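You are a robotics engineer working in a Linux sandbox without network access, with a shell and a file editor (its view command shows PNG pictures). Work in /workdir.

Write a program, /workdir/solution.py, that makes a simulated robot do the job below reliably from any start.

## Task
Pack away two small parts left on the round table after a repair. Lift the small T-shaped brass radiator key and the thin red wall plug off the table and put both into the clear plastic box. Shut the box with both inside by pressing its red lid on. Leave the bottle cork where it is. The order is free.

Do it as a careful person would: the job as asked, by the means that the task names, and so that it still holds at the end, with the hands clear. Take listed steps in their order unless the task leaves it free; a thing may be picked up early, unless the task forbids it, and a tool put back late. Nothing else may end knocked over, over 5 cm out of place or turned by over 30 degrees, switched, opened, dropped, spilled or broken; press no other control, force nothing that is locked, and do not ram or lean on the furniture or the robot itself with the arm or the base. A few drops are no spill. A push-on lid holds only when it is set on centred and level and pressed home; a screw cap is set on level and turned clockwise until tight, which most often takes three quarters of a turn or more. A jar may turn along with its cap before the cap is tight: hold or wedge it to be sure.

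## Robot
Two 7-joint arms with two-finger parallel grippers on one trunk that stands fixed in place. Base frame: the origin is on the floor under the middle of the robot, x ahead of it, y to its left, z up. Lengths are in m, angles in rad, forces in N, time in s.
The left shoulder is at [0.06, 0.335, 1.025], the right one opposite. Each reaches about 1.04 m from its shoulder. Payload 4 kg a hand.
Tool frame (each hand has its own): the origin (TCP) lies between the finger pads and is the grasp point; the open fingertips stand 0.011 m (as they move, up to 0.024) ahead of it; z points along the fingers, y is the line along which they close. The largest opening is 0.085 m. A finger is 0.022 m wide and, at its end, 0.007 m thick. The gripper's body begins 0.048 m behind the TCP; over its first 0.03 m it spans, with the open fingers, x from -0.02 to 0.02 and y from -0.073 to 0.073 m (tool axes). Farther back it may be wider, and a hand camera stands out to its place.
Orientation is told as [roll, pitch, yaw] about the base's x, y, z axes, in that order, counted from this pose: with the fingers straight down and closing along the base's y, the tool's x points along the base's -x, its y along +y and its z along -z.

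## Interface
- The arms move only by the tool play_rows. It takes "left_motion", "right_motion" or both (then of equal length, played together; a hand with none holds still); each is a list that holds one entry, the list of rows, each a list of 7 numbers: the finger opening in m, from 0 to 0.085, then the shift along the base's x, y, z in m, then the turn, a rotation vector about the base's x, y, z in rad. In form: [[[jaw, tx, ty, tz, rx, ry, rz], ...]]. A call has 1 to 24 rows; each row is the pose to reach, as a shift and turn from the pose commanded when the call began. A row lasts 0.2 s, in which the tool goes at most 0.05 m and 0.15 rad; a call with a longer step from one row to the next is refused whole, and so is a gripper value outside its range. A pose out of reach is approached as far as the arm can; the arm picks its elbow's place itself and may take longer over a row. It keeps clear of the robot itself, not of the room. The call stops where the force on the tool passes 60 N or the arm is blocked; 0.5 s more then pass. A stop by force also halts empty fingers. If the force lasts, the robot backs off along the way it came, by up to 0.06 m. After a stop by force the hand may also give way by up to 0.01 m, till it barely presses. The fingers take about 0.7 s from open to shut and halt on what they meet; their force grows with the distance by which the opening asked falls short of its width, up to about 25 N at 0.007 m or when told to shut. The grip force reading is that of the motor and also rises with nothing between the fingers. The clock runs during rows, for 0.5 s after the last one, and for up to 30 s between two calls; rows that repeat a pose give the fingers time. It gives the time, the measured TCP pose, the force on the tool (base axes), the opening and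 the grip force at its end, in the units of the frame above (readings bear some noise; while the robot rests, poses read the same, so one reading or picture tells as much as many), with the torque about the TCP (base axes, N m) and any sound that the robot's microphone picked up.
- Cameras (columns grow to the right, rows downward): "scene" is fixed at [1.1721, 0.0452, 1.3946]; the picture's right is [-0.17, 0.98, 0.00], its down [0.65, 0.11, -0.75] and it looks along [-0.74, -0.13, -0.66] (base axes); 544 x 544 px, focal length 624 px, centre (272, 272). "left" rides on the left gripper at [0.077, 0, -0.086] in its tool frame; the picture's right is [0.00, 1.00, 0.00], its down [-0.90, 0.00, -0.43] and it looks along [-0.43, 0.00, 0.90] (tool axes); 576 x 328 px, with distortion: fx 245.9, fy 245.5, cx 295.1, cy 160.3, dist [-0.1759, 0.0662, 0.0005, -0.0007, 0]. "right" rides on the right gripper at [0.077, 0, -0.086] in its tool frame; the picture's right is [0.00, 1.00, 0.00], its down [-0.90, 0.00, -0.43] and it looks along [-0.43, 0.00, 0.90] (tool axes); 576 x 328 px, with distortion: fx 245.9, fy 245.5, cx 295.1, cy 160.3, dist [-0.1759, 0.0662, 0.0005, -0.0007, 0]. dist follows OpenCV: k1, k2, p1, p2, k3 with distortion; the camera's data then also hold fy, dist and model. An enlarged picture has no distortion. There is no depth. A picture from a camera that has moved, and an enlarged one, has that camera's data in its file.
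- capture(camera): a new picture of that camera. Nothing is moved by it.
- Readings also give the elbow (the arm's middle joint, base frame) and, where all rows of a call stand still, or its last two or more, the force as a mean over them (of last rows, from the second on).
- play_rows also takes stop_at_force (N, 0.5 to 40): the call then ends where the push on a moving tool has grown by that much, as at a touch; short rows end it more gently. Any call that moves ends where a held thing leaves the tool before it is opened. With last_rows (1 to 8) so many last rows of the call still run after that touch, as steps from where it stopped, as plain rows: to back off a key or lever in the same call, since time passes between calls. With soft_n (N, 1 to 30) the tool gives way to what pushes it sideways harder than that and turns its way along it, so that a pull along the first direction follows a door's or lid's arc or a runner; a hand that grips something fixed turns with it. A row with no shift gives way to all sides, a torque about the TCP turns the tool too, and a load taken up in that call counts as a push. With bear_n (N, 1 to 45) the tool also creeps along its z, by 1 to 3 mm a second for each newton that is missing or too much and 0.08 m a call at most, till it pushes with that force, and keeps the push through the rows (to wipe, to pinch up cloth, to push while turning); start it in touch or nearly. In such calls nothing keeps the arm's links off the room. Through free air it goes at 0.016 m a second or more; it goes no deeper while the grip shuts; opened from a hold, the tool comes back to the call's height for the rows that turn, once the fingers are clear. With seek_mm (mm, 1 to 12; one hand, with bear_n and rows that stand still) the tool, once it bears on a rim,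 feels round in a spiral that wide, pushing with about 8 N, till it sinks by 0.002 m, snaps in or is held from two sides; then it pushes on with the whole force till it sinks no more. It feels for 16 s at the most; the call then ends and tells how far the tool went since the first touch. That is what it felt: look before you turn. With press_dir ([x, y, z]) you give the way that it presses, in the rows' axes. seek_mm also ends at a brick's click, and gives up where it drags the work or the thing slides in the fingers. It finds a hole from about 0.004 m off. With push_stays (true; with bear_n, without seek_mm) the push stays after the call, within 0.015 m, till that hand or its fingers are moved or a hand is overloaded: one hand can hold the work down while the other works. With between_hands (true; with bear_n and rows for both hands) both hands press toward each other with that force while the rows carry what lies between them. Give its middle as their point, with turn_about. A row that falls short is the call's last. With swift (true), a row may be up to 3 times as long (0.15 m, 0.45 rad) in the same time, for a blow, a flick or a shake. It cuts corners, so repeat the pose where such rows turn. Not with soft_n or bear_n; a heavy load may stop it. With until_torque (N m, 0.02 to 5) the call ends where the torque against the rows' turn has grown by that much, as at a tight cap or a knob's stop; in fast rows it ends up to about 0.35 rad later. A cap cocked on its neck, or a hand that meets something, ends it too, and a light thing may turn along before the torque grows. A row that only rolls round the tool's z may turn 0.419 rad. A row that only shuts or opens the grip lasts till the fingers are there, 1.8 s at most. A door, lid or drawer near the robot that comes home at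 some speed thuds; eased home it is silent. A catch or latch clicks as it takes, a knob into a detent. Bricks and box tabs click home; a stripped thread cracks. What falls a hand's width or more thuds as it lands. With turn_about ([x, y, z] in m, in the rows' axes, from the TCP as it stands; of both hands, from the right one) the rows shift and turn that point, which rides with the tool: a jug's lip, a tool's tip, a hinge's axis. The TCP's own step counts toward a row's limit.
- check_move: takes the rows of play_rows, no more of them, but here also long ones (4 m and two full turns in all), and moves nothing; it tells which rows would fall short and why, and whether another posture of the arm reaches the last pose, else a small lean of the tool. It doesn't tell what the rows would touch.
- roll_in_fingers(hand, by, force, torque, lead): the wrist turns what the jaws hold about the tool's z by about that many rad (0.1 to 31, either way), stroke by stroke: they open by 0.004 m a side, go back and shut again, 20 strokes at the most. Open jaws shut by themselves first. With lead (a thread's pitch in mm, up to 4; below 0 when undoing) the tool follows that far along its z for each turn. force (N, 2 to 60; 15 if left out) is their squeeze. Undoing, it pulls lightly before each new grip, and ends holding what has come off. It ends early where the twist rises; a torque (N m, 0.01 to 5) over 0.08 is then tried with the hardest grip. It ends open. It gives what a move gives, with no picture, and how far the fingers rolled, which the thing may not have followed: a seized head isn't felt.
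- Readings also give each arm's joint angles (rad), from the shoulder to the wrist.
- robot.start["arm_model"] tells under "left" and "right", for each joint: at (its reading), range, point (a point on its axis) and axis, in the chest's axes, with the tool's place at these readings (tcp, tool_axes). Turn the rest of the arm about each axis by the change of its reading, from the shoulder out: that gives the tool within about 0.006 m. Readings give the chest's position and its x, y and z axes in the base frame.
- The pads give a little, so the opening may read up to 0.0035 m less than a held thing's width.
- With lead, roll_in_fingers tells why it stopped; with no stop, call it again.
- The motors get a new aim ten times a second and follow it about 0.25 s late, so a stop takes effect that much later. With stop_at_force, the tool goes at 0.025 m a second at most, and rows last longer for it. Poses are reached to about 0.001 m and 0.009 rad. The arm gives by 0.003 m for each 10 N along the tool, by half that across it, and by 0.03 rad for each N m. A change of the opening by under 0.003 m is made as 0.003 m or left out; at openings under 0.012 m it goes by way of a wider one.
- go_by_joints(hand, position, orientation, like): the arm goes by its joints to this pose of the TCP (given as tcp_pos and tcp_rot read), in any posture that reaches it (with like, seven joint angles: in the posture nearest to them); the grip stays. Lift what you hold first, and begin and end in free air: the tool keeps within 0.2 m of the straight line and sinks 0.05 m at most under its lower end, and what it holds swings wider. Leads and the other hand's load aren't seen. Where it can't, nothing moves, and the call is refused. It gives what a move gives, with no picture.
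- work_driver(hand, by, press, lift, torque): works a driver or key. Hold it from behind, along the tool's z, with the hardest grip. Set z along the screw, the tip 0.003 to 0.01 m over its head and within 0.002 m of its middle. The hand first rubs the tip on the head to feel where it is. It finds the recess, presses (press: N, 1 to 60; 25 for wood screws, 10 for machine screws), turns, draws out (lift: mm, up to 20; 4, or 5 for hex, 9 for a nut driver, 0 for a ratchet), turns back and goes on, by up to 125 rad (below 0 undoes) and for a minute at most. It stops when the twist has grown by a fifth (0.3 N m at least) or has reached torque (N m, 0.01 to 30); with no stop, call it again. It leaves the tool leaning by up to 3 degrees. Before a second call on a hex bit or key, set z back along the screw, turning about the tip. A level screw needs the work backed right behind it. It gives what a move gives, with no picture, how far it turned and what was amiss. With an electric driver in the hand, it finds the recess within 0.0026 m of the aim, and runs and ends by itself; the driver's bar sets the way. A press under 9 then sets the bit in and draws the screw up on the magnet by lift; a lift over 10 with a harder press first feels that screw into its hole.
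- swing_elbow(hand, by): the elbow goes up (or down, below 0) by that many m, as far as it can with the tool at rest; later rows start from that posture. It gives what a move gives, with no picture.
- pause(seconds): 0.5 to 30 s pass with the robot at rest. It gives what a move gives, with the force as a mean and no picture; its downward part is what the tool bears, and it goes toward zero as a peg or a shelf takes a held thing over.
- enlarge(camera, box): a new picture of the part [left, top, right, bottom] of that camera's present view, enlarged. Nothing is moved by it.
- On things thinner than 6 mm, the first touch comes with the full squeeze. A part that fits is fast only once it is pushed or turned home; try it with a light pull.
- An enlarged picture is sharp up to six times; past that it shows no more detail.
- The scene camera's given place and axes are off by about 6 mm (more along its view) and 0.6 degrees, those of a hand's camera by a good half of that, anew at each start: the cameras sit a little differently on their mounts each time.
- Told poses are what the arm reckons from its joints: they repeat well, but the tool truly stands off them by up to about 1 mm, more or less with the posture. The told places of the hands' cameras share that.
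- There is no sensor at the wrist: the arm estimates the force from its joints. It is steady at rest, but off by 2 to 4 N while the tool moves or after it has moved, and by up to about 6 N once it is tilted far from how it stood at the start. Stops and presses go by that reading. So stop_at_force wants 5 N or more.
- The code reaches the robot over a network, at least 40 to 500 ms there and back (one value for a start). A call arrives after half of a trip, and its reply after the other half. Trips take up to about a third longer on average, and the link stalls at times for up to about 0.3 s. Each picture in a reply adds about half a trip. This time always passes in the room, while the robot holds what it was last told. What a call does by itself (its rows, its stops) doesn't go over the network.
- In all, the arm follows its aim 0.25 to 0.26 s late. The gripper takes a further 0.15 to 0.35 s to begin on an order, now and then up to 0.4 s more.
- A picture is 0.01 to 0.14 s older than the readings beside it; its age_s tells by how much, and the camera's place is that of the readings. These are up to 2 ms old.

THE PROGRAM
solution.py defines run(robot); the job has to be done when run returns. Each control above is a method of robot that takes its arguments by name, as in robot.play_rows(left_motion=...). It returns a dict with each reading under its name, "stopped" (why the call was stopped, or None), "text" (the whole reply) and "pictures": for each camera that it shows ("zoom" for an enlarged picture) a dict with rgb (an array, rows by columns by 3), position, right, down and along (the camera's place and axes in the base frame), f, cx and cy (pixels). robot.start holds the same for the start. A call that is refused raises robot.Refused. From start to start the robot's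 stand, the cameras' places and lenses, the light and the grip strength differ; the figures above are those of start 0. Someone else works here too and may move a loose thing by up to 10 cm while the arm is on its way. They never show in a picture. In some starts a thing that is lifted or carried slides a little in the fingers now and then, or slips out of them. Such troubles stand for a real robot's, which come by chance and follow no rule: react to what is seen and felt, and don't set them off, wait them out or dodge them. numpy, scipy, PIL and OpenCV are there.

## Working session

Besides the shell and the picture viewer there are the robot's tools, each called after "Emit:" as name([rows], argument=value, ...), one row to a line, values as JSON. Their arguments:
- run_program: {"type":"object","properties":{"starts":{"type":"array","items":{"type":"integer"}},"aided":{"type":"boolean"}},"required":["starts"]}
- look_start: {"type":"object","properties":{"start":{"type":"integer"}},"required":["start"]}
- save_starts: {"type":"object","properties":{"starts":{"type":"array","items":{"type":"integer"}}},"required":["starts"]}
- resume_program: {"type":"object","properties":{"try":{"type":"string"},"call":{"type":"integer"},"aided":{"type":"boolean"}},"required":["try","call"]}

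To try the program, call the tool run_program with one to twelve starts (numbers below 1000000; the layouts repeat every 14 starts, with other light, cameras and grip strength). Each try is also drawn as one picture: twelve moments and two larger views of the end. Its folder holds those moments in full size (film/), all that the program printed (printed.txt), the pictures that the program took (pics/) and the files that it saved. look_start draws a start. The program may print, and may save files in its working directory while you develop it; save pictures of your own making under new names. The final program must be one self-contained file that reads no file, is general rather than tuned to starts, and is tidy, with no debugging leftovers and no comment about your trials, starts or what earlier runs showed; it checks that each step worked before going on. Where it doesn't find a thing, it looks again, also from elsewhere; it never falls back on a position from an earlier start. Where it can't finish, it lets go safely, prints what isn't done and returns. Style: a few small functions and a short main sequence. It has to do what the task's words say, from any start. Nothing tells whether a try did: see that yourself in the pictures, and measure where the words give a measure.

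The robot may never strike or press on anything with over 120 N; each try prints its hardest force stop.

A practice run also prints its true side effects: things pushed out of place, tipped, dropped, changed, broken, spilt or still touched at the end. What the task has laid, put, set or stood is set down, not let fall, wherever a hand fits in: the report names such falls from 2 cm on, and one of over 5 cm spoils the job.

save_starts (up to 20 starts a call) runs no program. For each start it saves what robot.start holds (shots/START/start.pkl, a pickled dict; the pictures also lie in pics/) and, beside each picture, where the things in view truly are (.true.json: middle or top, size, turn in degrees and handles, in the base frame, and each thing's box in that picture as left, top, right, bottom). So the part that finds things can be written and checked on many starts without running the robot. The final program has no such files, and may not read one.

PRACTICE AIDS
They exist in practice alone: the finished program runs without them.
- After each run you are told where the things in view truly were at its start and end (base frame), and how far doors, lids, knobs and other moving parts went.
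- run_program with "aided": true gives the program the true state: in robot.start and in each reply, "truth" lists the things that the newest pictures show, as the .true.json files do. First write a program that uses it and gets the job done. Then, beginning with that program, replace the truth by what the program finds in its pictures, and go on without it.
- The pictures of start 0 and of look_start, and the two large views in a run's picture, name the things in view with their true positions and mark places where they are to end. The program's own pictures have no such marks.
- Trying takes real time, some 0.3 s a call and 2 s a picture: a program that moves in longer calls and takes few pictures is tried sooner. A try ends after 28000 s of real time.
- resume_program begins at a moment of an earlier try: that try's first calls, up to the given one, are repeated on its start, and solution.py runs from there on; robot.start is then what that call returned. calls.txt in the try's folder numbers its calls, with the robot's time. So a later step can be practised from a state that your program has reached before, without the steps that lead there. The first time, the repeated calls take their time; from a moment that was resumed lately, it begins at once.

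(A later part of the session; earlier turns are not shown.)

Emit:
run_program(starts=[0,1,2,3,4,5,6,7,8,9,10,11], aided=true)

```text
start 0: the program ran to its end; ended at 165 s after 88 calls; force stops 0; side effects: none; picture: runs/017_start0/film.png
truly, at the start (base frame, m): radiator key middle [0.64, 0.168, 0.754], turned 0.0 degrees; food box middle [0.75, -0.002, 0.78], turned 0.0 degrees; wall plug middle [0.55, -0.052, 0.753], turned 0.0 degrees
truly, at the end (base frame, m): radiator key middle [0.64, 0.168, 0.754], turned 0.0 degrees; food box middle [0.75, -0.002, 0.78], turned 0.0 degrees; wall plug middle [0.55, -0.052, 0.753], turned 0.0 degrees; cork middle [0.8, 0.198, 0.764], turned 0.0 degrees
slip at 0.85: lid [0.758, -0.057, 0.794] 1.0 54 box [0.75, -0.002, 0.78] 0
Trying again: injected.
Trying again: the lid is no longer under the fingers.
Trying again: the lid is no longer under the fingers.
Trying again: the lid is no longer under the fingers.
Trying again: the lid is no longer under the fingers.
Trying again: the lid is no longer under the fingers.
Trying again: the lid is no longer under the fingers.
Trying again: the lid is no longer under the fingers.
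Trying again: the lid is no longer under the fingers.
Trying again: the lid is no longer under the fingers.
Not done: the box is not shut.

start 1: the program ran to its end; ended at 187 s after 90 calls; force stops 0; side effects: none; picture: runs/017_start1/film.png
truly, at the start (base frame, m): radiator key middle [0.59, 0.218, 0.754], turned 0.0 degrees; food box middle [0.7, 0.048, 0.78], turned 0.0 degrees; wall plug middle [0.5, -0.002, 0.753], turned 0.0 degrees
truly, at the end (base frame, m): radiator key middle [0.59, 0.218, 0.754], turned 0.0 degrees; food box middle [0.7, 0.049, 0.78], turned 0.0 degrees; wall plug middle [0.5, -0.002, 0.753], turned 0.0 degrees; cork middle [0.75, 0.248, 0.764], turned 0.0 degrees
slip at 0.83: lid [0.711, -0.004, 0.795] 0.0 57 box [0.7, 0.049, 0.78] 0
Trying again: injected.
Trying again: the lid is no longer under the fingers.
Trying again: the lid is no longer under the fingers.
Trying again: the lid is no longer under the fingers.
Trying again: the lid is no longer under the fingers.
Trying again: the lid is no longer under the fingers.
Trying again: the lid is no longer under the fingers.
Trying again: the lid is no longer under the fingers.
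Trying again: the lid is no longer under the fingers.
Trying again: the lid is no longer under the fingers.
Not done: the box is not shut.

start 2: the program ran to its end; ended at 409 s after 245 calls; force stops 0; side effects: none; picture: runs/017_start2/film.png
truly, at the start (base frame, m): radiator key middle [0.64, 0.268, 0.754], turned 0.0 degrees; food box middle [0.75, 0.098, 0.78], turned 0.0 degrees; wall plug middle [0.55, 0.048, 0.753], turned 0.0 degrees
truly, at the end (base frame, m): radiator key middle [0.64, 0.268, 0.754], turned 0.0 degrees; food box middle [0.75, 0.099, 0.78], turned 0.0 degrees; wall plug middle [0.55, 0.048, 0.753], turned 0.0 degrees; cork middle [0.8, 0.298, 0.764], turned 0.0 degrees
slip at 0.61: lid [0.754, 0.008, 0.763] 3.0 3 box [0.75, 0.099, 0.78] 0
Trying again: injected.
Trying again: the box is not to be seen.
Trying again: the box is not to be seen.
Trying again: the box is not to be seen.
Trying again: the box is not to be seen.
Trying again: the box is not to be seen.
Trying again: the box is not to be seen.
Trying again: the box is not to be seen.
Trying again: the box is not to be seen.
Trying again: the box is not to be seen.
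Not done: the box is not shut.

start 3: the program ran to its end; ended at 139 s after 87 calls; force stops 0; side effects: none; picture: runs/017_start3/film.png
truly, at the start (base frame, m): radiator key middle [0.64, 0.168, 0.754], turned 0.0 degrees; food box middle [0.75, -0.002, 0.78], turned 0.0 degrees; wall plug middle [0.55, -0.052, 0.753], turned 0.0 degrees; lid middle [0.769, -0.22, 0.763], turned 0.0 degrees
truly, at the end (base frame, m): radiator key middle [0.64, 0.168, 0.754], turned 0.0 degrees; food box middle [0.752, 0.002, 0.78], turned 0.0 degrees; wall plug middle [0.55, -0.052, 0.753], turned 0.0 degrees; cork middle [0.8, 0.198, 0.764], turned 0.0 degrees
slip at 0.94: lid [0.765, -0.148, 0.763] -5.0 3 box [0.75, -0.002, 0.78] 0
Trying again: injected.
Trying again: the fingers are empty.
Both parts are in the box and its lid is on.

start 4: the program ran to its end; ended at 435 s after 243 calls; force stops 0; side effects: none; picture: runs/017_start4/film.png
truly, at the start (base frame, m): radiator key middle [0.59, 0.218, 0.754], turned 0.0 degrees; food box middle [0.7, 0.048, 0.78], turned 0.0 degrees; wall plug middle [0.5, -0.002, 0.753], turned 0.0 degrees; lid middle [0.719, -0.17, 0.763], turned 0.0 degrees
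truly, at the end (base frame, m): radiator key middle [0.59, 0.218, 0.754], turned 0.0 degrees; food box middle [0.7, 0.048, 0.78], turned 0.0 degrees; wall plug middle [0.5, -0.002, 0.753], turned 0.0 degrees; cork middle [0.75, 0.248, 0.764], turned 0.0 degrees
slip at 0.66: lid [0.704, -0.043, 0.763] 2.0 3 box [0.7, 0.048, 0.78] 0
Trying again: injected.
Trying again: the box is not to be seen.
Trying again: the box is not to be seen.
Trying again: the box is not to be seen.
Trying again: the box is not to be seen.
Trying again: the box is not to be seen.
Trying again: the box is not to be seen.
Trying again: the box is not to be seen.
Trying again: the box is not to be seen.
Trying again: the box is not to be seen.
Not done: the box is not shut.

start 5: the program ran to its end; ended at 184 s after 88 calls; force stops 0; side effects: none; picture: runs/017_start5/film.png
truly, at the start (base frame, m): radiator key middle [0.64, 0.268, 0.754], turned 0.0 degrees; food box middle [0.75, 0.098, 0.78], turned 0.0 degrees; wall plug middle [0.55, 0.048, 0.753], turned 0.0 degrees; lid middle [0.769, -0.12, 0.763], turned 0.0 degrees
truly, at the end (base frame, m): radiator key middle [0.64, 0.268, 0.754], turned 0.0 degrees; food box middle [0.75, 0.098, 0.78], turned 0.0 degrees; wall plug middle [0.55, 0.048, 0.753], turned 0.0 degrees; cork middle [0.8, 0.298, 0.764], turned 0.0 degrees
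slip at 0.72: lid [0.754, 0.022, 0.789] 3.0 43 box [0.75, 0.098, 0.78] 0
Trying again: injected.
Trying again: the lid is no longer under the fingers.
Trying again: the lid is no longer under the fingers.
Trying again: the lid is no longer under the fingers.
Trying again: the lid is no longer under the fingers.
Trying again: the lid is no longer under the fingers.
Trying again: the lid is no longer under the fingers.
Trying again: the lid is no longer under the fingers.
Trying again: the lid is no longer under the fingers.
Trying again: the lid is no longer under the fingers.
Not done: the box is not shut.

start 6: the program ran to its end; ended at 124 s after 75 calls; force stops 0; side effects: none; picture: runs/017_start6/film.png
truly, at the start (base frame, m): radiator key middle [0.64, 0.168, 0.754], turned 0.0 degrees; food box middle [0.75, -0.002, 0.78], turned 0.0 degrees; wall plug middle [0.55, -0.052, 0.753], turned 0.0 degrees; lid middle [0.769, -0.22, 0.763], turned 0.0 degrees; cork middle [0.8, 0.198, 0.764], turned 0.0 degrees
truly, at the end (base frame, m): radiator key middle [0.64, 0.168, 0.754], turned 0.0 degrees; food box middle [0.748, 0.001, 0.78], turned 1.0 degrees; wall plug middle [0.55, -0.052, 0.753], turned 0.0 degrees
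slip at 0.43: lid [0.764, -0.139, 0.763] -5.0 3 box [0.75, -0.002, 0.78] 0
Trying again: injected.
Both parts are in the box and its lid is on.

start 7: the program ran to its end; ended at 195 s after 117 calls; force stops 0; side effects: none; picture: runs/017_start7/film.png
truly, at the start (base frame, m): radiator key middle [0.59, 0.218, 0.754], turned 0.0 degrees; food box middle [0.7, 0.048, 0.78], turned 0.0 degrees; wall plug middle [0.5, -0.002, 0.753], turned 0.0 degrees; cork middle [0.75, 0.248, 0.764], turned 0.0 degrees; lid middle [0.719, -0.17, 0.763], turned 0.0 degrees
truly, at the end (base frame, m): radiator key middle [0.59, 0.218, 0.754], turned 0.0 degrees; food box middle [0.701, 0.051, 0.78], turned 0.0 degrees; wall plug middle [0.5, -0.002, 0.753], turned 0.0 degrees; cork middle [0.75, 0.248, 0.764], turned 0.0 degrees; lid middle [0.701, 0.051, 0.809], turned 0.0 degrees
slip at 0.72: lid [0.707, -0.028, 0.789] 4.0 42 box [0.7, 0.048, 0.78] 0
Trying again: injected.
Trying again: the lid is no longer under the fingers.
Trying again: the lid is no longer under the fingers.
Trying again: the lid is no longer under the fingers.
Trying again: the lid is no longer under the fingers.
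Trying again: the lid lay askew and goes back on the table first.
Both parts are in the box and its lid is on.

start 8: the program ran to its end; ended at 149 s after 101 calls; force stops 0; side effects: none; picture: runs/017_start8/film.png
truly, at the start (base frame, m): radiator key middle [0.64, 0.268, 0.754], turned 0.0 degrees; food box middle [0.75, 0.098, 0.78], turned 0.0 degrees; wall plug middle [0.55, 0.048, 0.753], turned 0.0 degrees
truly, at the end (base frame, m): radiator key middle [0.64, 0.268, 0.754], turned 0.0 degrees; food box middle [0.749, 0.102, 0.78], turned 1.0 degrees; wall plug middle [0.55, 0.048, 0.753], turned 0.0 degrees; lid middle [0.749, 0.102, 0.809], turned 1.0 degrees; cork middle [0.8, 0.298, 0.764], turned 0.0 degrees
Trying again: the fingers are empty.
Trying again: the fingers are empty.
slip at 0.46: lid [0.767, -0.043, 0.763] -8.0 3 box [0.75, 0.098, 0.78] 0
Trying again: injected.
Both parts are in the box and its lid is on.

start 9: the program ran to its end; ended at 124 s after 74 calls; force stops 0; side effects: none; picture: runs/017_start9/film.png
truly, at the start (base frame, m): radiator key middle [0.64, 0.168, 0.754], turned 0.0 degrees; food box middle [0.75, -0.002, 0.78], turned 0.0 degrees; wall plug middle [0.55, -0.052, 0.753], turned 0.0 degrees
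truly, at the end (base frame, m): radiator key middle [0.64, 0.168, 0.754], turned 0.0 degrees; food box middle [0.751, 0.002, 0.78], turned 0.0 degrees; wall plug middle [0.55, -0.052, 0.753], turned 0.0 degrees
slip at 0.51: lid [0.762, -0.123, 0.763] -5.0 3 box [0.75, -0.002, 0.78] 0
Trying again: injected.
Both parts are in the box and its lid is on.

start 10: the program ran to its end; ended at 115 s after 74 calls; force stops 0; side effects: none; picture: runs/017_start10/film.png
truly, at the start (base frame, m): radiator key middle [0.59, 0.218, 0.754], turned 0.0 degrees; food box middle [0.7, 0.048, 0.78], turned 0.0 degrees; wall plug middle [0.5, -0.002, 0.753], turned 0.0 degrees; cork middle [0.75, 0.248, 0.764], turned 0.0 degrees; lid middle [0.719, -0.17, 0.763], turned 0.0 degrees
truly, at the end (base frame, m): radiator key middle [0.59, 0.218, 0.754], turned 0.0 degrees; food box middle [0.702, 0.052, 0.78], turned 0.0 degrees; wall plug middle [0.5, -0.002, 0.753], turned 0.0 degrees; cork middle [0.75, 0.248, 0.764], turned 0.0 degrees; lid middle [0.702, 0.052, 0.809], turned 0.0 degrees
slip at 0.53: lid [0.714, -0.071, 0.763] -5.0 3 box [0.7, 0.048, 0.78] 0
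Trying again: injected.
Both parts are in the box and its lid is on.

start 11: the program ran to its end; ended at 162 s after 88 calls; force stops 0; side effects: none; picture: runs/017_start11/film.png
truly, at the start (base frame, m): radiator key middle [0.64, 0.268, 0.754], turned 0.0 degrees; food box middle [0.75, 0.098, 0.78], turned 0.0 degrees; wall plug middle [0.55, 0.048, 0.753], turned 0.0 degrees; cork middle [0.8, 0.298, 0.764], turned 0.0 degrees
truly, at the end (base frame, m): radiator key middle [0.64, 0.268, 0.754], turned 0.0 degrees; food box middle [0.75, 0.098, 0.78], turned 0.0 degrees; wall plug middle [0.55, 0.048, 0.753], turned 0.0 degrees; cork middle [0.8, 0.298, 0.764], turned 0.0 degrees
slip at 0.81: lid [0.76, 0.042, 0.794] 2.0 54 box [0.75, 0.098, 0.78] 0
Trying again: injected.
Trying again: the lid is no longer under the fingers.
Trying again: the lid is no longer under the fingers.
Trying again: the lid is no longer under the fingers.
Trying again: the lid is no longer under the fingers.
Trying again: the lid is no longer under the fingers.
Trying again: the lid is no longer under the fingers.
Trying again: the lid is no longer under the fingers.
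Trying again: the lid is no longer under the fingers.
Trying again: the lid is no longer under the fingers.
Not done: the box is not shut.
```

```bash
cd /workdir; ls; ls dev; diff dev/main.py dev/good_v2.py && echo same; cp dev/good_v2.py solution.py; wc -l solution.py
```

```text
dev
pics
runs
shots
solution.py
start0
a1.py
e1.py
e10.py
e2.py
e3.py
e4.py
e5.py
e6.py
e7.py
e8.py
e9.py
good_v2.py
inj_lid.py
lg.sh
main.py
main_v1.py
match.py
mk.sh
mont.py
motion.py
proxy.py
t0.py
t1.py
t10.py
t2.py
t3.py
t4.py
t5.py
t6.py
t7.py
t8.py
t9.py
view.py
wrap.py
xlib.py
same
691 solution.py
```

```bash
cd /workdir; cat dev/main.py | sed -n 1,360p
```

```text
"""Puts the radiator key and the wall plug into the plastic box and presses its red lid on."""
from collections import namedtuple
from copy import copy
from functools import partial
from itertools import product

import cv2
import numpy as np
from scipy.ndimage import map_coordinates
from scipy.optimize import least_squares, minimize
from scipy.spatial import ConvexHull
from scipy.spatial.transform import Rotation

UP = np.array([0.0, 0.0, 1.0])
OPEN = 0.085
FINGERTIP = 0.024        # ahead of the TCP
REACH = 0.712            # from shoulder to wrist
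SIGHT = 0.29             # between the fingers and a line of sight that clears them
LOOK_FROM = 0.30
CARRY = 0.115            # height of the TCP over the table while it travels
HOVER = 0.022            # the last stretch, which is covered by touch
LID_RESTS = 0.013        # height of the lid's middle as it lies on the table
TRIES = 10

# The lid's way onto the rim: its leading corner's offset from its seat in mm (outward along the box, outward
# across it, up), then its roll and pitch about that corner. The corner is hooked over the rim and draws the box
# snugly into it, and it keeps drawing while first the long side and then the rest of the lid come down.
SEATING = np.array([[5, 5, 24, 0.13, 0.065], [5, 5, 2, 0.13, 0.065], [-4, -4, 2, 0.13, 0.065],
                    [-8, -7, 2, 0.13, 0], [-8, -11, 2, 0, 0], [-8, -12, -6, 0, 0]])

Shape = namedtuple("Shape", "name outline height cue turns cell least")
Thing = namedtuple("Thing", "pos rot score", defaults=[1.0])
Grasp = namedtuple("Grasp", "pos rot jaw")


class Setback(Exception):
    """A step did not come out as it should."""


def expect(condition, otherwise):
    if not condition:
        raise Setback(otherwise)


# Geometry. Flat outlines are arrays of complex numbers, counterclockwise.

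def turn(x=0.0, y=0.0, z=0.0):
    return Rotation.from_rotvec([x, y, z]).as_matrix()


def level(angle, length=1.0):
    return length * np.array([np.cos(angle), np.sin(angle), 0.0])


def bearing(v):
    return np.arctan2(v[1], v[0])


def apart(a, b):
    return np.linalg.norm((a - b)[:2])


def tilt(rot):
    return np.arccos(min(abs(rot[2, 2]), 1.0))


def wrap(angle, period=2 * np.pi):
    return (angle + period / 2) % period - period / 2


def attitude(heading, lean):
    """Tool axes: fingers down, camera side toward `heading`, then the fingers swung toward `lean` by its length."""
    return turn(lean[1], -lean[0]) @ turn(z=heading) @ np.diag([1.0, -1.0, -1.0])


def tcp_over(point, rot):
    """Where the TCP is when the lowest part of the fingertips stands on a point."""
    return point - 0.01 * rot[:, 2] + (FINGERTIP - 0.01) * UP


def rounded(length, width, radius):
    centres = (length / 2 - radius) * np.array([1, -1, -1, 1]) + (width / 2 - radius) * np.array([1j, 1j, -1j, -1j])
    return np.concatenate([centre + radius * 1j ** (k + np.linspace(0, 1, 9)) for k, centre in enumerate(centres)])


def trace(outline, spacing):
    """Evenly spaced points along an outline, and its outward normals there."""
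    closed = np.r_[outline, outline[0]]
    way = np.r_[0, np.cumsum(abs(np.diff(closed)))]
    points = np.interp(np.arange(0, way[-1], spacing), way, closed)
    return points, -1j * np.exp(1j * np.angle(np.gradient(points)))


def stack(outline, heights):
    return np.array([[p.real, p.imag, z] for z in heights for p in outline])


def placed(points, thing):
    return points @ thing.rot.T + thing.pos


def relative(thing, frame):
    """A thing's pose in the axes of another."""
    return Thing((thing.pos - frame.pos) @ frame.rot, frame.rot.T @ thing.rot)


def carrying(in_hand, goal):
    """The pose of the tool that brings a held thing to a goal."""
    rot = goal.rot @ in_hand.rot.T
    return goal.pos - rot @ in_hand.pos, rot


def hand_gap(grasp, points):
    """The least room between the gripper, which widens behind its fingertips, and some points."""
    x, y, z = ((points - grasp.pos) @ grasp.rot).T
    back = FINGERTIP - z
    half_x = np.interp(back, [0.036, 0.058], [0.011, 0.02])
    half_y = np.interp(back, [0, 0.036, 0.058, 0.1], [0.008, 0.016, 0.04, 0.058]) + grasp.jaw / 2
    return np.max([abs(x) - half_x, abs(y) - half_y, -back], axis=0).min()


# Seeing

def redness(rgb):
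    """Above 0 on red things, about 0 on grey ones, below 0 on wood."""
    r, g, b = cv2.split(rgb)
    return ((r - g) - 0.7 * (r - b)) / (r + 20)


def is_red(rgb):
    return (redness(rgb) > 0.03) & (rgb[..., 0] - rgb[..., 1] > 22)


def paleness(rgb):
    r, _, b = cv2.split(np.log(rgb + 10))
    return 1.3 * b - r


KEY = Shape("radiator key", np.array([22 + 3.3j, 2 + 3.3j, 2 + 13.3j, -10 + 13.3j, -10 - 13.3j, 2 - 13.3j, 2 - 3.3j,
                                      22 - 3.3j]) / 1000, 0.004, None, range(0, 360, 10), 0.0012, 0.47)
PLUG = Shape("wall plug", rounded(0.035, 0.007, 0.003), 0.004, lambda rgb: np.maximum(redness(rgb), -0.04),
             range(0, 180, 10), 0.0015, 0.68)
BOX = Shape("box", rounded(0.162, 0.09, 0.026), 0.061, paleness, range(-88, 92, 4), 0.003, 0.76)
BOX_WALLS = stack(np.r_[trace(BOX.outline, 0.004)[0], trace(rounded(0.152, 0.08, 0.021), 0.004)[0]],
                  np.linspace(0, BOX.height, 7))
LID_BODY = np.r_[stack(trace(rounded(0.171, 0.0988, 0.03), 0.004)[0], [-0.0085, 0.007]),
                 stack(trace(rounded(0.168, 0.0958, 0.0285), 0.004)[0], [0.0085])]


class View:
    """A picture and the camera that took it."""

    def __init__(self, picture):
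        self.rgb = np.asarray(picture["rgb"], np.float32)
        self.eye = np.array(picture["position"])
        self.axes = np.array([picture["right"], picture["down"], picture["along"]])
        self.lens = np.array([[picture["f"], 0, picture["cx"] - 0.5],
                              [0, picture.get("fy", picture["f"]), picture["cy"] - 0.5], [0, 0, 1]])
        self.dist = np.array(picture.get("dist", [0] * 5), float)

    def to_slopes(self, points):
        local = (points - self.eye) @ self.axes.T
        return local[:, :2] / np.maximum(local[:, 2:], 0.001)

    def undistort(self, pixels):
        return cv2.undistortPoints(np.float64(pixels).reshape(-1, 1, 2), self.lens, self.dist)[:, 0]

    def table_top(self):
        """This view with all that lies beyond the wood blanked out, and the black gripper and the red lid, too."""
        smooth = cv2.blur(self.rgb, (3, 3))
        keep = np.zeros(smooth.shape[:2], np.uint8)
        for wood in patches(redness(smooth) < -0.07, 60)[:1]:
            cv2.fillConvexPoly(keep, cv2.convexHull(wood), 1)
        r, _, b = cv2.split(smooth / np.percentile(smooth[..., 0], 70))
        for mask in ((r < 0.45) & (r - b < 0.09), is_red(smooth)):
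            cv2.fillPoly(keep, patches(mask, 1000), 0)
        view = copy(self)
        view.rgb = np.where(keep[..., None], self.rgb, np.float32("nan"))
        return view

    def plan(self, centre, half, cell):
        """The level square round `centre` as seen from above: columns run along x, rows along y."""
        count = int(half / cell)
        to_camera = self.axes @ np.column_stack([[cell, 0, 0], [0, cell, 0], centre - self.eye])
        grid = np.array([[1.0, 0, count], [0, 1, count], [0, 0, 1]])
        u, v = cv2.initUndistortRectifyMap(self.lens, self.dist, np.linalg.inv(to_camera), grid,
                                           (2 * count + 1,) * 2, cv2.CV_32FC1)
        return cv2.remap(self.rgb, u, v, cv2.INTER_LINEAR, borderValue=(np.nan,) * 3)


def patches(mask, least_area):
    """The borders of a mask's patches, the largest first."""
    mask = cv2.morphologyEx(np.uint8(mask), cv2.MORPH_OPEN, np.ones((3, 3)))
    borders = cv2.findContours(mask, cv2.RETR_EXTERNAL, cv2.CHAIN_APPROX_NONE)[0]
    return sorted((b for b in borders if cv2.contourArea(b) > least_area), key=cv2.contourArea, reverse=True)


def gradient(image):
    return np.nan_to_num(cv2.Sobel(image, -1, 1, 0) + 1j * cv2.Sobel(image, -1, 0, 1)) / 8


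def edges(rgb, cue):
    """Edge normals of strength up to 1: toward less of the cue or, with no cue, of any contrast at twice the angle."""
    rise = gradient(cv2.GaussianBlur(cue(rgb) if cue else np.log(rgb + 10), (0, 0), 0.8))
    if cue:
        return -rise / np.hypot(abs(rise), 0.02)
    return (rise ** 2).sum(-1) / ((abs(rise) ** 2).sum(-1) + 0.05 ** 2)


def stencil(shape, yaw):
    """The edges that a shape shows at a turn, as weights on a plan's cells."""
    points, normals = trace(shape.outline * np.exp(1j * yaw) / shape.cell, 0.25)
    half = int(abs(shape.outline).max() / shape.cell) + 2
    sheet = np.zeros((2 * half + 1,) * 2, complex)
    cells = np.rint([points.imag, points.real]).astype(int) + half
    np.add.at(sheet, tuple(cells), normals ** (1 if shape.cue else 2) / len(points))
    return sheet


def match(shape, view, centre, radius):
    """The best fit of a shape near a point on the table. A score of 1 or more is a sure one."""
    def two_channels(image):
        return np.float32(np.dstack([image.real, image.imag]))

    plan = view.plan(centre + shape.height * UP, radius + abs(shape.outline).max() + 3 * shape.cell, shape.cell)
    field, yaws = two_channels(edges(plan, shape.cue)), np.radians(shape.turns)
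    scores = np.array([cv2.matchTemplate(field, two_channels(stencil(shape, yaw)), cv2.TM_CCORR) for yaw in yaws])
    k, row, column = np.unravel_index(scores.argmax(), scores.shape)
    shift = shape.cell * np.array([column - scores.shape[2] // 2, row - scores.shape[1] // 2, 0])
    return Thing(centre + shift, turn(z=yaws[k]), scores.max() / shape.least)


def search(shape, view, centre):
    return match(shape, view.table_top(), centre, 0.33)


def match_box(view, centre):
    """The box, fitted closely to its rim. The rim's apparent size tells its height."""
    rough = max((search(BOX, view, centre + rise * UP) for rise in (-0.014, 0, 0.014)), key=lambda t: t.score)
    rim, yaw, cell = rough.pos + BOX.height * UP, bearing(rough.rot[:, 0]), 0.001
    field = edges(view.plan(rim, 0.11, cell), BOX.cue)
    points, normals = trace(BOX.outline / cell, 2)

    def misfit(x):
        spin = np.exp(1j * (yaw + x[2] / 100))
        at = points * spin * (1 + x[3] / 100) + complex(x[0], x[1]) + len(field) // 2 * (1 + 1j)
        return -(map_coordinates(field, [at.imag, at.real], order=1) / (normals * spin)).real.mean()

    x = minimize(misfit, np.zeros(4), method="Nelder-Mead", options={"initial_simplex": 2 * np.eye(5, 4) - 0.5}).x
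    rim = view.eye + (rim + [x[0] * cell, x[1] * cell, 0] - view.eye) / (1 + x[3] / 100)
    return Thing(rim - BOX.height * UP, turn(z=yaw + x[2] / 100), rough.score)


def red_borders(view):
    """For each red patch, the largest first, the slopes of the rays along which it borders on wood."""
    red = cv2.GaussianBlur(redness(view.rgb), (0, 0), 0.8)
    high, low = cv2.dilate(red, np.ones((5, 5))), cv2.erode(red, np.ones((5, 5)))
    to_edge = ((high + low) / 2 - red) / np.conj(gradient(red) + 1e-9)
    sharp = (low < -0.06) & (high > 0.04) & (abs(to_edge) < 1.5)
    borders = [patch[:, 0].T for patch in patches(is_red(cv2.blur(view.rgb, (3, 3))), 60)]
    borders = [(u + 1j * v + to_edge[v, u])[sharp[v, u]] for u, v in borders]
    return [view.undistort(np.c_[b.real, b.imag]) for b in borders if len(b) > 5]


def fit_lid(view, guess):
    """The lid's pose, fitted to its red silhouette. A score of 1 or more is a sure one."""
    borders = red_borders(view)
    if not borders:
        return guess._replace(score=0.0)
    border = np.concatenate(borders)

    def pose(x):
        return Thing(guess.pos + x[:3] / 1000, turn(*x[3:] / 100) @ guess.rot)

    def silhouette(x):
        return ConvexHull(view.to_slopes(placed(LID_BODY, pose(x))))

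    def misses(x):
        lines = silhouette(x).equations
        return (border @ lines[:, :2].T + lines[:, 2]).max(1) * view.lens[0, 0]

    x = np.full(6, 1.0)
    for pixels in (4, 1, 0.4):
        x = least_squares(misses, x, loss="cauchy", f_scale=pixels, max_nfev=30).x
    seen = np.sum(abs(misses(x)) < 0.8) / (silhouette(x).area * view.lens[0, 0])
    return pose(x)._replace(score=seen / 0.3)


def match_lid(view, centre):
    """The lid, wherever it is in view. Where the fit isn't sure, only the place of the largest red patch."""
    borders = red_borders(view)
    if not borders or len(borders[0]) < 80:
        return Thing(centre, np.eye(3), 0.0)
    rays = np.c_[borders[0], np.ones(len(borders[0]))] @ view.axes
    flat = view.eye + rays * (centre[2] - view.eye[2]) / np.minimum(rays[:, 2:], -0.1)
    middle, sides, angle = cv2.minAreaRect(np.float32(flat[:, :2]))
    patch, yaw = np.r_[middle, centre[2]], wrap(np.radians(angle + 90 * (sides[1] > sides[0])), np.pi)
    pos = view.eye + (patch - view.eye) * np.ptp(LID_BODY[:, 0]) / max(sides)
    best = max((fit_lid(view, Thing(pos, turn(z=yaw) @ turn(roll))) for roll in (0, -0.5, 0.5)), key=lambda t: t.score)
    return best if best.score > 1.6 else Thing(patch, np.eye(3), 0.9)


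LOCATE = {"lid": match_lid, BOX.name: match_box, KEY.name: partial(search, KEY), PLUG.name: partial(search, PLUG)}


# Moving

class Arm:
    """An arm with its gripper and camera. Its moves go to absolute poses."""

    def __init__(self, robot, side):
        self.robot, self.side, self.jaw, self.snapped = robot, side, OPEN, False
        self.read(robot.start)
        model = robot.start["arm_model"][side]
        self.shoulder = np.add(model["point"][1], robot.start["chest position"])
        self.hand_length = np.linalg.norm(np.subtract(model["tcp"], model["point"][5]))
        self.camera = (robot.start["pictures"][side]["position"] - self.pos) @ self.rot

    def read(self, reply):
        self.pos = np.array(reply[f"{self.side}_tcp_pos"])
        self.rot = Rotation.from_euler("xyz", reply[f"{self.side}_tcp_rot"]).as_matrix() @ attitude(np.pi, (0, 0))
        self.width = reply[f"{self.side}_gripper_width"]
        self.holds = self.jaw == 0 and self.width > 0.003

    def strain(self, pos, rot):
        """Grows as the arm stretches and the wrist twists; infinite out of reach."""
        wrist = pos - self.hand_length * rot[:, 2] - self.shoulder
        stretch, twist = np.linalg.norm(wrist), abs(wrap(bearing(rot[:, 0]) - bearing(wrist)))
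        return stretch + 0.15 * twist if 0.3 < stretch < REACH and twist < 2.3 else np.inf

    def angles(self, rot):
        """Heading and lean of an attitude; the heading is counted the way that the wrist can turn."""
        lean = rot[:2, 2] / np.sinc(tilt(rot) / np.pi)
        middle = -0.3 * np.sign(self.shoulder[1])
        return np.array([middle + wrap(bearing(turn(-lean[1], lean[0]) @ rot[:, 0]) - middle), *lean])

    def follow(self, poses, **options):
        """Plays a row for each pose. False if the call was stopped."""
        rows = [[self.jaw, *(pos - self.pos).tolist(), *Rotation.from_matrix(rot @ self.rot.T).as_rotvec().tolist()]
                for pos, rot in poses]
        reply = self.robot.play_rows(**{f"{self.side}_motion": [rows]}, **options)
        self.read(reply)
        self.snapped |= any(line.startswith("heard") and "snap" in line for line in reply["text"].splitlines())
        return not reply["stopped"]

    def move(self, pos, rot, step=0.04, **options):
        """Goes straight to a pose. False if it was stopped."""
        first, last = np.r_[self.pos, self.angles(self.rot)], np.r_[pos, self.angles(rot)]
        swing = abs(last[3] - first[3]) + np.linalg.norm(last[4:] - first[4:])
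        count = int(max(np.linalg.norm(pos - self.pos) / step, swing / 0.12)) + 1
        way = np.linspace(first, last, count + 1)[1:25]
        if not self.follow([(p[:3], attitude(p[3], p[4:])) for p in way], **options):
            return False
        fell_short = np.linalg.norm(self.pos - way[-1, :3]) > 0.02
        return count <= 24 or fell_short or self.move(pos, rot, step, **options)

    def touch(self, pos, rot):
        """Moves gently toward a pose. True if something was met on the way."""
        return not self.move(pos, rot, step=0.004, stop_at_force=6)
```

```bash
cd /workdir; cat dev/main.py | sed -n 360,700p
```

```text
    def rise_to(self, height, step=0.02):
        for _ in range(3):
            if self.pos[2] < height - 0.005:
                self.move(np.r_[self.pos[:2], height], self.rot, step)

    def grip(self, jaw):
        self.jaw = float(min(jaw, OPEN))
        self.follow([(self.pos, self.rot)] * 2)

    def release(self):
        """Eases off what the fingers stand on, lets go, and rises out of touch."""
        self.move(self.pos + 0.002 * UP, self.rot)
        self.grip(self.width + 0.01)
        self.rise_to(self.pos[2] + 0.02, step=0.005)

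    def park(self):
        pos = self.shoulder + [0.4, 0, 0]
        if np.linalg.norm(self.pos - pos) > 0.02:
            self.move(pos, attitude(0, (0.5, 0)))


# The job

class Job:
    """The steps of the job, and where the things were last seen. A step sees and acts with one and the same hand,
    so that the errors of its camera's mount cancel."""

    def __init__(self, robot):
        self.robot = robot
        self.arms = Arm(robot, "left"), Arm(robot, "right")
        self.table = min(arm.pos[2] for arm in self.arms) - 0.2
        self.last_seen = {}
        self.box = self.box_home = self.box_in_scene = self.lid = self.lid_home = self.way_back = None

    def on_table(self, point):
        return np.r_[point[:2], self.table]

    def view(self, camera):
        return View(self.robot.capture(camera=camera)["pictures"][camera])

    def clues(self, name):
        """Where to look for a thing: where it was last seen, where the scene camera suggests, then all over."""
        if name in self.last_seen:
            yield self.last_seen[name]
        spots = list(product((0.62, 0.8, 0.44), (0.0, -0.27, 0.27)))
        yield LOCATE[name](self.view("scene"), self.on_table(spots[0])).pos
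        yield from spots

    def take_arm_for(self, name):
        """Takes the arm that is nearer to a thing and the box, and parks the other."""
        side = 2 * next(self.clues(name))[1] + (self.box.pos[1] if self.box else 0)
        self.arm, other = self.arms if side > 0 else self.arms[::-1]
        other.park()

    def look(self, point, slant, heading):
        """The hand's view of a point on the table, slanted along a heading and as much outward as reach demands."""
        outward = bearing(point - self.arm.shoulder)
        heading = outward if heading is None else heading
        sight = self.arm.camera + LOOK_FROM * turn(y=-SIGHT)[:, 2]
        for more in np.arange(0, 0.75 - slant, 0.05):
            rot = attitude(heading, level(heading, SIGHT + slant) + level(outward, more))
            if self.arm.strain(point - rot @ sight, rot) < np.inf:
                self.arm.jaw = OPEN
                self.arm.move(point - rot @ sight, rot)
                return self.view(self.arm.side)
        return None

    def find(self, name, slant=0.0, heading=None):
        """Follows the clues until a thing shows clearly in the middle of the hand's view."""
        for spot in map(self.on_table, self.clues(name)):
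            doubts = 0
            for _ in range(4):
                view = self.look(spot, slant + 0.15 * doubts, heading)
                thing = view and LOCATE[name](view, spot)
                if not thing or thing.score < 0.85:
                    break
                if apart(thing.pos, spot) > 0.05:
                    spot = self.on_table(thing.pos)
                elif thing.score < 1:
                    doubts += 1
                else:
                    self.last_seen[name] = thing.pos
                    return thing
        raise Setback(f"the {name} is not to be seen")

    def find_box(self, slant=0.0, heading=None):
        box = self.find(BOX.name, slant, heading)
        if not self.box or apart(box.pos, self.box.pos) > 0.035:
            self.box_home = box.pos
        self.box, self.table = box, box.pos[2]
        self.box_in_scene = match(BOX, self.view("scene"), box.pos, 0.025)

    def check_box_stayed(self):
        now = match(BOX, self.view("scene"), self.box.pos, 0.13)
        allowed = 0.008 if self.box_in_scene.score > 1 else 0.03
        expect(now.score < 1 or apart(now.pos, self.box_in_scene.pos) < allowed, "the box has moved")

    def choose(self, options, obstacles):
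        """Of (grasp, drawback) pairs, the grasp that is within reach, has room and costs least."""
        def cost(option):
            grasp, drawback = option
            strain = max(self.arm.strain(grasp.pos + rise * UP, grasp.rot) for rise in (0, 0.09))
            return drawback + strain + 200 * max(0.009 - hand_gap(grasp, obstacles), 0)

        best = min(options, key=cost)
        expect(cost(best) < np.inf, "it is out of reach")
        return best[0]

    def go(self, pos, rot, **options):
        held = self.arm.holds
        free = self.arm.move(pos, rot, **options)
        expect(self.arm.holds or not held, "it has slipped out of the fingers")
        expect(free, "the hand has met something")

    def hover(self, grasp):
        height = max(self.table + CARRY, grasp.pos[2] + 0.033)
        self.arm.rise_to(height)
        self.go(np.r_[grasp.pos[:2], height], grasp.rot, step=0.03)

    def lower(self, grasp):
        self.go(grasp.pos + HOVER * UP, grasp.rot, step=0.02, stop_at_force=10)

    def approach(self, grasp):
        """Brings empty fingers to just above a grasp and gives their camera's view from there."""
        self.arm.jaw = grasp.jaw
        self.hover(grasp)
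        self.lower(grasp)
        return self.view(self.arm.side)

    def land(self, grasp):
        expect(self.arm.touch(grasp.pos - HOVER * UP, grasp.rot), "nothing was felt")

    def seize(self, grasp):
        self.land(grasp)
        self.arm.grip(0)
        self.way_back = grasp
        expect(not self.arm.snapped, "the lid has snapped on")
        self.arm.rise_to(self.arm.pos[2] + 0.02, step=0.005)
        self.arm.rise_to(self.table + CARRY)
        expect(self.arm.holds, "the fingers are empty")

    def withdraw(self):
        """Sets what is still held back on the table and lifts the hand clear."""
        if self.arm.holds:
            if not self.arm.snapped:
                pos, rot, _ = self.way_back
                self.arm.rise_to(self.table + CARRY + 0.015)
                self.arm.move(np.r_[pos[:2], self.arm.pos[2]], rot, step=0.03)
                self.arm.touch(pos - HOVER * UP, rot)
            self.arm.release()
        self.arm.rise_to(self.table + CARRY + 0.015)

    def survey(self):
        """Finds the lid, whose known size tells the height of the table, and the box."""
        for arm in self.arms:
            arm.park()
        self.take_arm_for("lid")
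        self.lid = self.lid_home = self.find("lid", slant=0.35)
        self.table = self.lid.pos[2] - LID_RESTS
        self.find_box()
        return True

    def part_grasps(self, shape, part):
        """Pinches across a part's long axis or, less gladly, along it."""
        for quarter, lean, sideways in product(range(4), np.arange(-0.4, 0.75, 0.1), (0, -0.15, 0.15)):
            heading = bearing(part.rot[:, 0]) + quarter * np.pi / 2
            rot = attitude(heading, level(heading, lean) + level(heading + np.pi / 2, sideways))
            jaw = 2 * abs((shape.outline / 1j ** quarter).imag).max() + 0.023
            yield Grasp(tcp_over(part.pos, rot), rot, jaw), abs(lean) + 2 * abs(sideways) + 0.6 * (quarter % 2)

    def box_places(self, end):
        """Poses that hold a part on the box's floor, the fingers closing along its length, best toward one end."""
        along, outward = self.box.rot[:, 0], bearing(self.box.pos - self.arm.shoulder)
        for side, lean, shift in product((-1, 1), np.arange(0, 0.75, 0.05), np.arange(-0.05, 0.051, 0.005)):
            rot = attitude(bearing(along) + side * np.pi / 2, level(outward, lean))
            pos = tcp_over(self.box.pos + shift * along + 0.004 * UP, rot)
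            yield Grasp(pos, rot, self.arm.width + 0.01), 2 * lean - 25 * end * shift

    def pack(self, shape, end):
        """One go at a part. True once it is seen to lie in the box."""
        self.take_arm_for(shape.name)
        self.find_box()
        part = self.find(shape.name)
        if np.all(abs(relative(part, self.box).pos[:2]) < [0.071, 0.035]):
            return True
        walls = placed(BOX_WALLS, self.box)
        grasp = self.choose(self.part_grasps(shape, part), np.r_[walls, placed(LID_BODY, self.lid)])
        close = match(shape, self.approach(grasp), part.pos, 0.012)
        expect(close.score > 1, f"the {shape.name} is no longer under the fingers")
        self.seize(grasp._replace(pos=grasp.pos + close.pos - part.pos))
        place = self.choose(self.box_places(end), walls)
        self.hover(place)
        self.check_box_stayed()
        self.lower(place)
        self.land(place)
        expect(self.arm.holds, "it has slipped out of the fingers")
        self.arm.release()
        self.last_seen[shape.name] = self.box.pos
        return False

    def lid_is_lying(self):
        return self.lid.pos[2] < self.table + BOX.height - 0.024 and tilt(self.lid.rot) < 0.15

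    def lid_is_seated(self):
        sunk = self.seat().pos[2] - self.lid.pos[2]
        return -0.0023 < sunk < 0.0045 and tilt(self.lid.rot) < 0.07

    def seat(self):
        """Where the lid sits on the box, by the shorter turn."""
        flip = np.pi * (self.lid.rot[:, 0] @ self.box.rot[:, 0] < 0)
        return Thing(np.r_[self.box.pos[:2], self.lid_home.pos[2] - LID_RESTS + BOX.height], self.box.rot @ turn(z=flip))

    def lid_grasps(self):
        """Pinches on the raised rim of a long side that the arm can also take to the box."""
        seat = self.seat()
        for side, heading, lean in product((-1, 1), (0, np.pi), np.arange(0.3, 0.75, 0.05)):
            rot = attitude(heading, level(heading, lean))
            pos = tcp_over(np.array([-0.005 * np.cos(heading), 0.042 * side, 0.005]), rot)
            strain = self.arm.strain(placed(pos, seat) + 0.04 * UP, seat.rot @ rot)
            yield Grasp(placed(pos, self.lid), self.lid.rot @ rot, 0.03), 3 * abs(lean - 0.45) + strain

    def approach_lid(self, grasp):
        """Comes over a grasp on the lid, sees the lid from close by, and gives the grasp as it should be now."""
        lid = fit_lid(self.approach(grasp), self.lid)
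        expect(lid.score > 1 and apart(lid.pos, self.lid.pos) < 0.008, "the lid is no longer under the fingers")
        in_hand, self.lid = relative(self.lid, grasp), lid
        return Grasp(*carrying(in_hand, lid), grasp.jaw)

    def see_held_lid(self, in_hand):
        """How the lid lies in the tool's axes now, given how it lay before."""
        expect(self.arm.holds, "it has slipped out of the fingers")
        self.lid = fit_lid(self.view(self.arm.side), Thing(placed(in_hand.pos, self.arm), self.arm.rot @ in_hand.rot))
        expect(self.lid.score > 1, "the lid is not clearly seen")
        in_hand = relative(self.lid, self.arm)
        self.way_back = Grasp(*carrying(in_hand, self.lid_home), 0)
        return in_hand

    def pick_up_lid(self):
        """Lifts the lid off the table. Gives how it lies in the hand and its leading corner: tab end, pinched side."""
        lying = self.lid_is_lying()
        grasp = self.choose(self.lid_grasps(), placed(BOX_WALLS, self.box))
        if lying:
            rot = carrying(relative(self.lid, grasp), self.seat())[1]
            self.find_box(tilt(rot) - SIGHT, self.arm.angles(rot)[0])
        grasp = self.approach_lid(grasp)
        if lying:
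            self.lid_home = self.lid
        corner = np.sign([self.lid.rot[2, 0], relative(grasp, self.lid).pos[1], 1])
        self.seize(grasp)
        in_hand = self.see_held_lid(relative(self.lid, grasp))
        expect(lying, "the lid lay askew and goes back on the table first")
        return in_hand, corner

    def hook_on(self, in_hand, corner):
        """Takes the held lid along SEATING."""
        def pose(key):
            pivot, lean = corner * [0.075, 0.038, 0], turn(-corner[1] * key[3], corner[0] * key[4])
            middle = corner * key[:3] / 1000 + pivot - lean @ pivot
            return carrying(in_hand, Thing(placed(middle, seat), seat.rot @ lean))

        seat = self.seat()
        self.go(*pose(SEATING[0]), step=0.01, stop_at_force=10)
        for first, last in zip(SEATING, SEATING[1:]):
            if not self.arm.follow(map(pose, np.linspace(first, last, 8)[1:]), stop_at_force=9):
                break

    def put_lid_on(self):
        in_hand, corner = self.pick_up_lid()
        self.check_box_stayed()
        self.hover(Grasp(*carrying(in_hand, self.seat()), 0))
        self.last_seen["lid"] = self.box.pos
        in_hand = self.see_held_lid(in_hand)
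        self.hook_on(in_hand, corner)
        self.see_held_lid(in_hand)
        expect(self.arm.snapped or self.lid_is_seated(), "the lid did not go over the rim")
        drift = (self.lid.pos - self.box_home) * [1, 1, 0]
        self.arm.move(self.arm.pos - drift + 0.002 * UP, self.arm.rot, step=0.003)
        self.arm.release()

    def press(self):
        """Presses the middle of the seated lid, harder each time, until it snaps."""
        outward = bearing(self.lid.pos - self.arm.shoulder)
        rots = [attitude(outward, level(outward, lean)) for lean in np.arange(0, 0.75, 0.05)]
        options = [(Grasp(self.lid.pos + 0.005 * UP - FINGERTIP * rot[:, 2], rot, 0), 2 * tilt(rot)) for rot in rots]
        grasp = self.approach_lid(self.choose(options, self.box.pos[None]))
        self.land(grasp)
        touched = self.arm.pos
        for force in (20, 32, 45):
            if not self.arm.snapped:
                self.arm.follow([(self.arm.pos, self.arm.rot)] * 10, bear_n=force, press_dir=[0, 0, -1])
        self.arm.rise_to(touched[2] + 0.05)

    def shut(self):
        """One go at the lid. True once it has snapped and is seen on the box."""
        self.lid = self.find("lid", slant=0.35)
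        if self.lid_is_lying():
            self.lid_home, self.arm.snapped = self.lid, False
        if self.arm.snapped:
            return True
        if self.lid_is_seated():
            self.press()
        else:
            self.put_lid_on()
        return False

    def persist(self, step, *args):
        """Repeats a step, each time from a fresh look, until it sees its work done."""
        for _ in range(TRIES):
            try:
                if step(*args):
                    return True
            except (Setback, self.robot.Refused) as reason:
                print(f"Trying again: {reason}.")
            self.withdraw()
        return False


def run(robot):
    job = Job(robot)
    undone = [KEY.name, PLUG.name]
    if job.persist(job.survey):
        undone = [shape.name for shape, end in ((KEY, -1), (PLUG, 1)) if not job.persist(job.pack, shape, end)]
    if not undone:
        job.take_arm_for("lid")
    shut = not undone and job.persist(job.shut)
    for arm in job.arms:
        arm.park()
    for name in undone:
        print(f"Not done: the {name} is not in the box.")
    print("Both parts are in the box and its lid is on." if shut else "Not done: the box is not shut.")
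```

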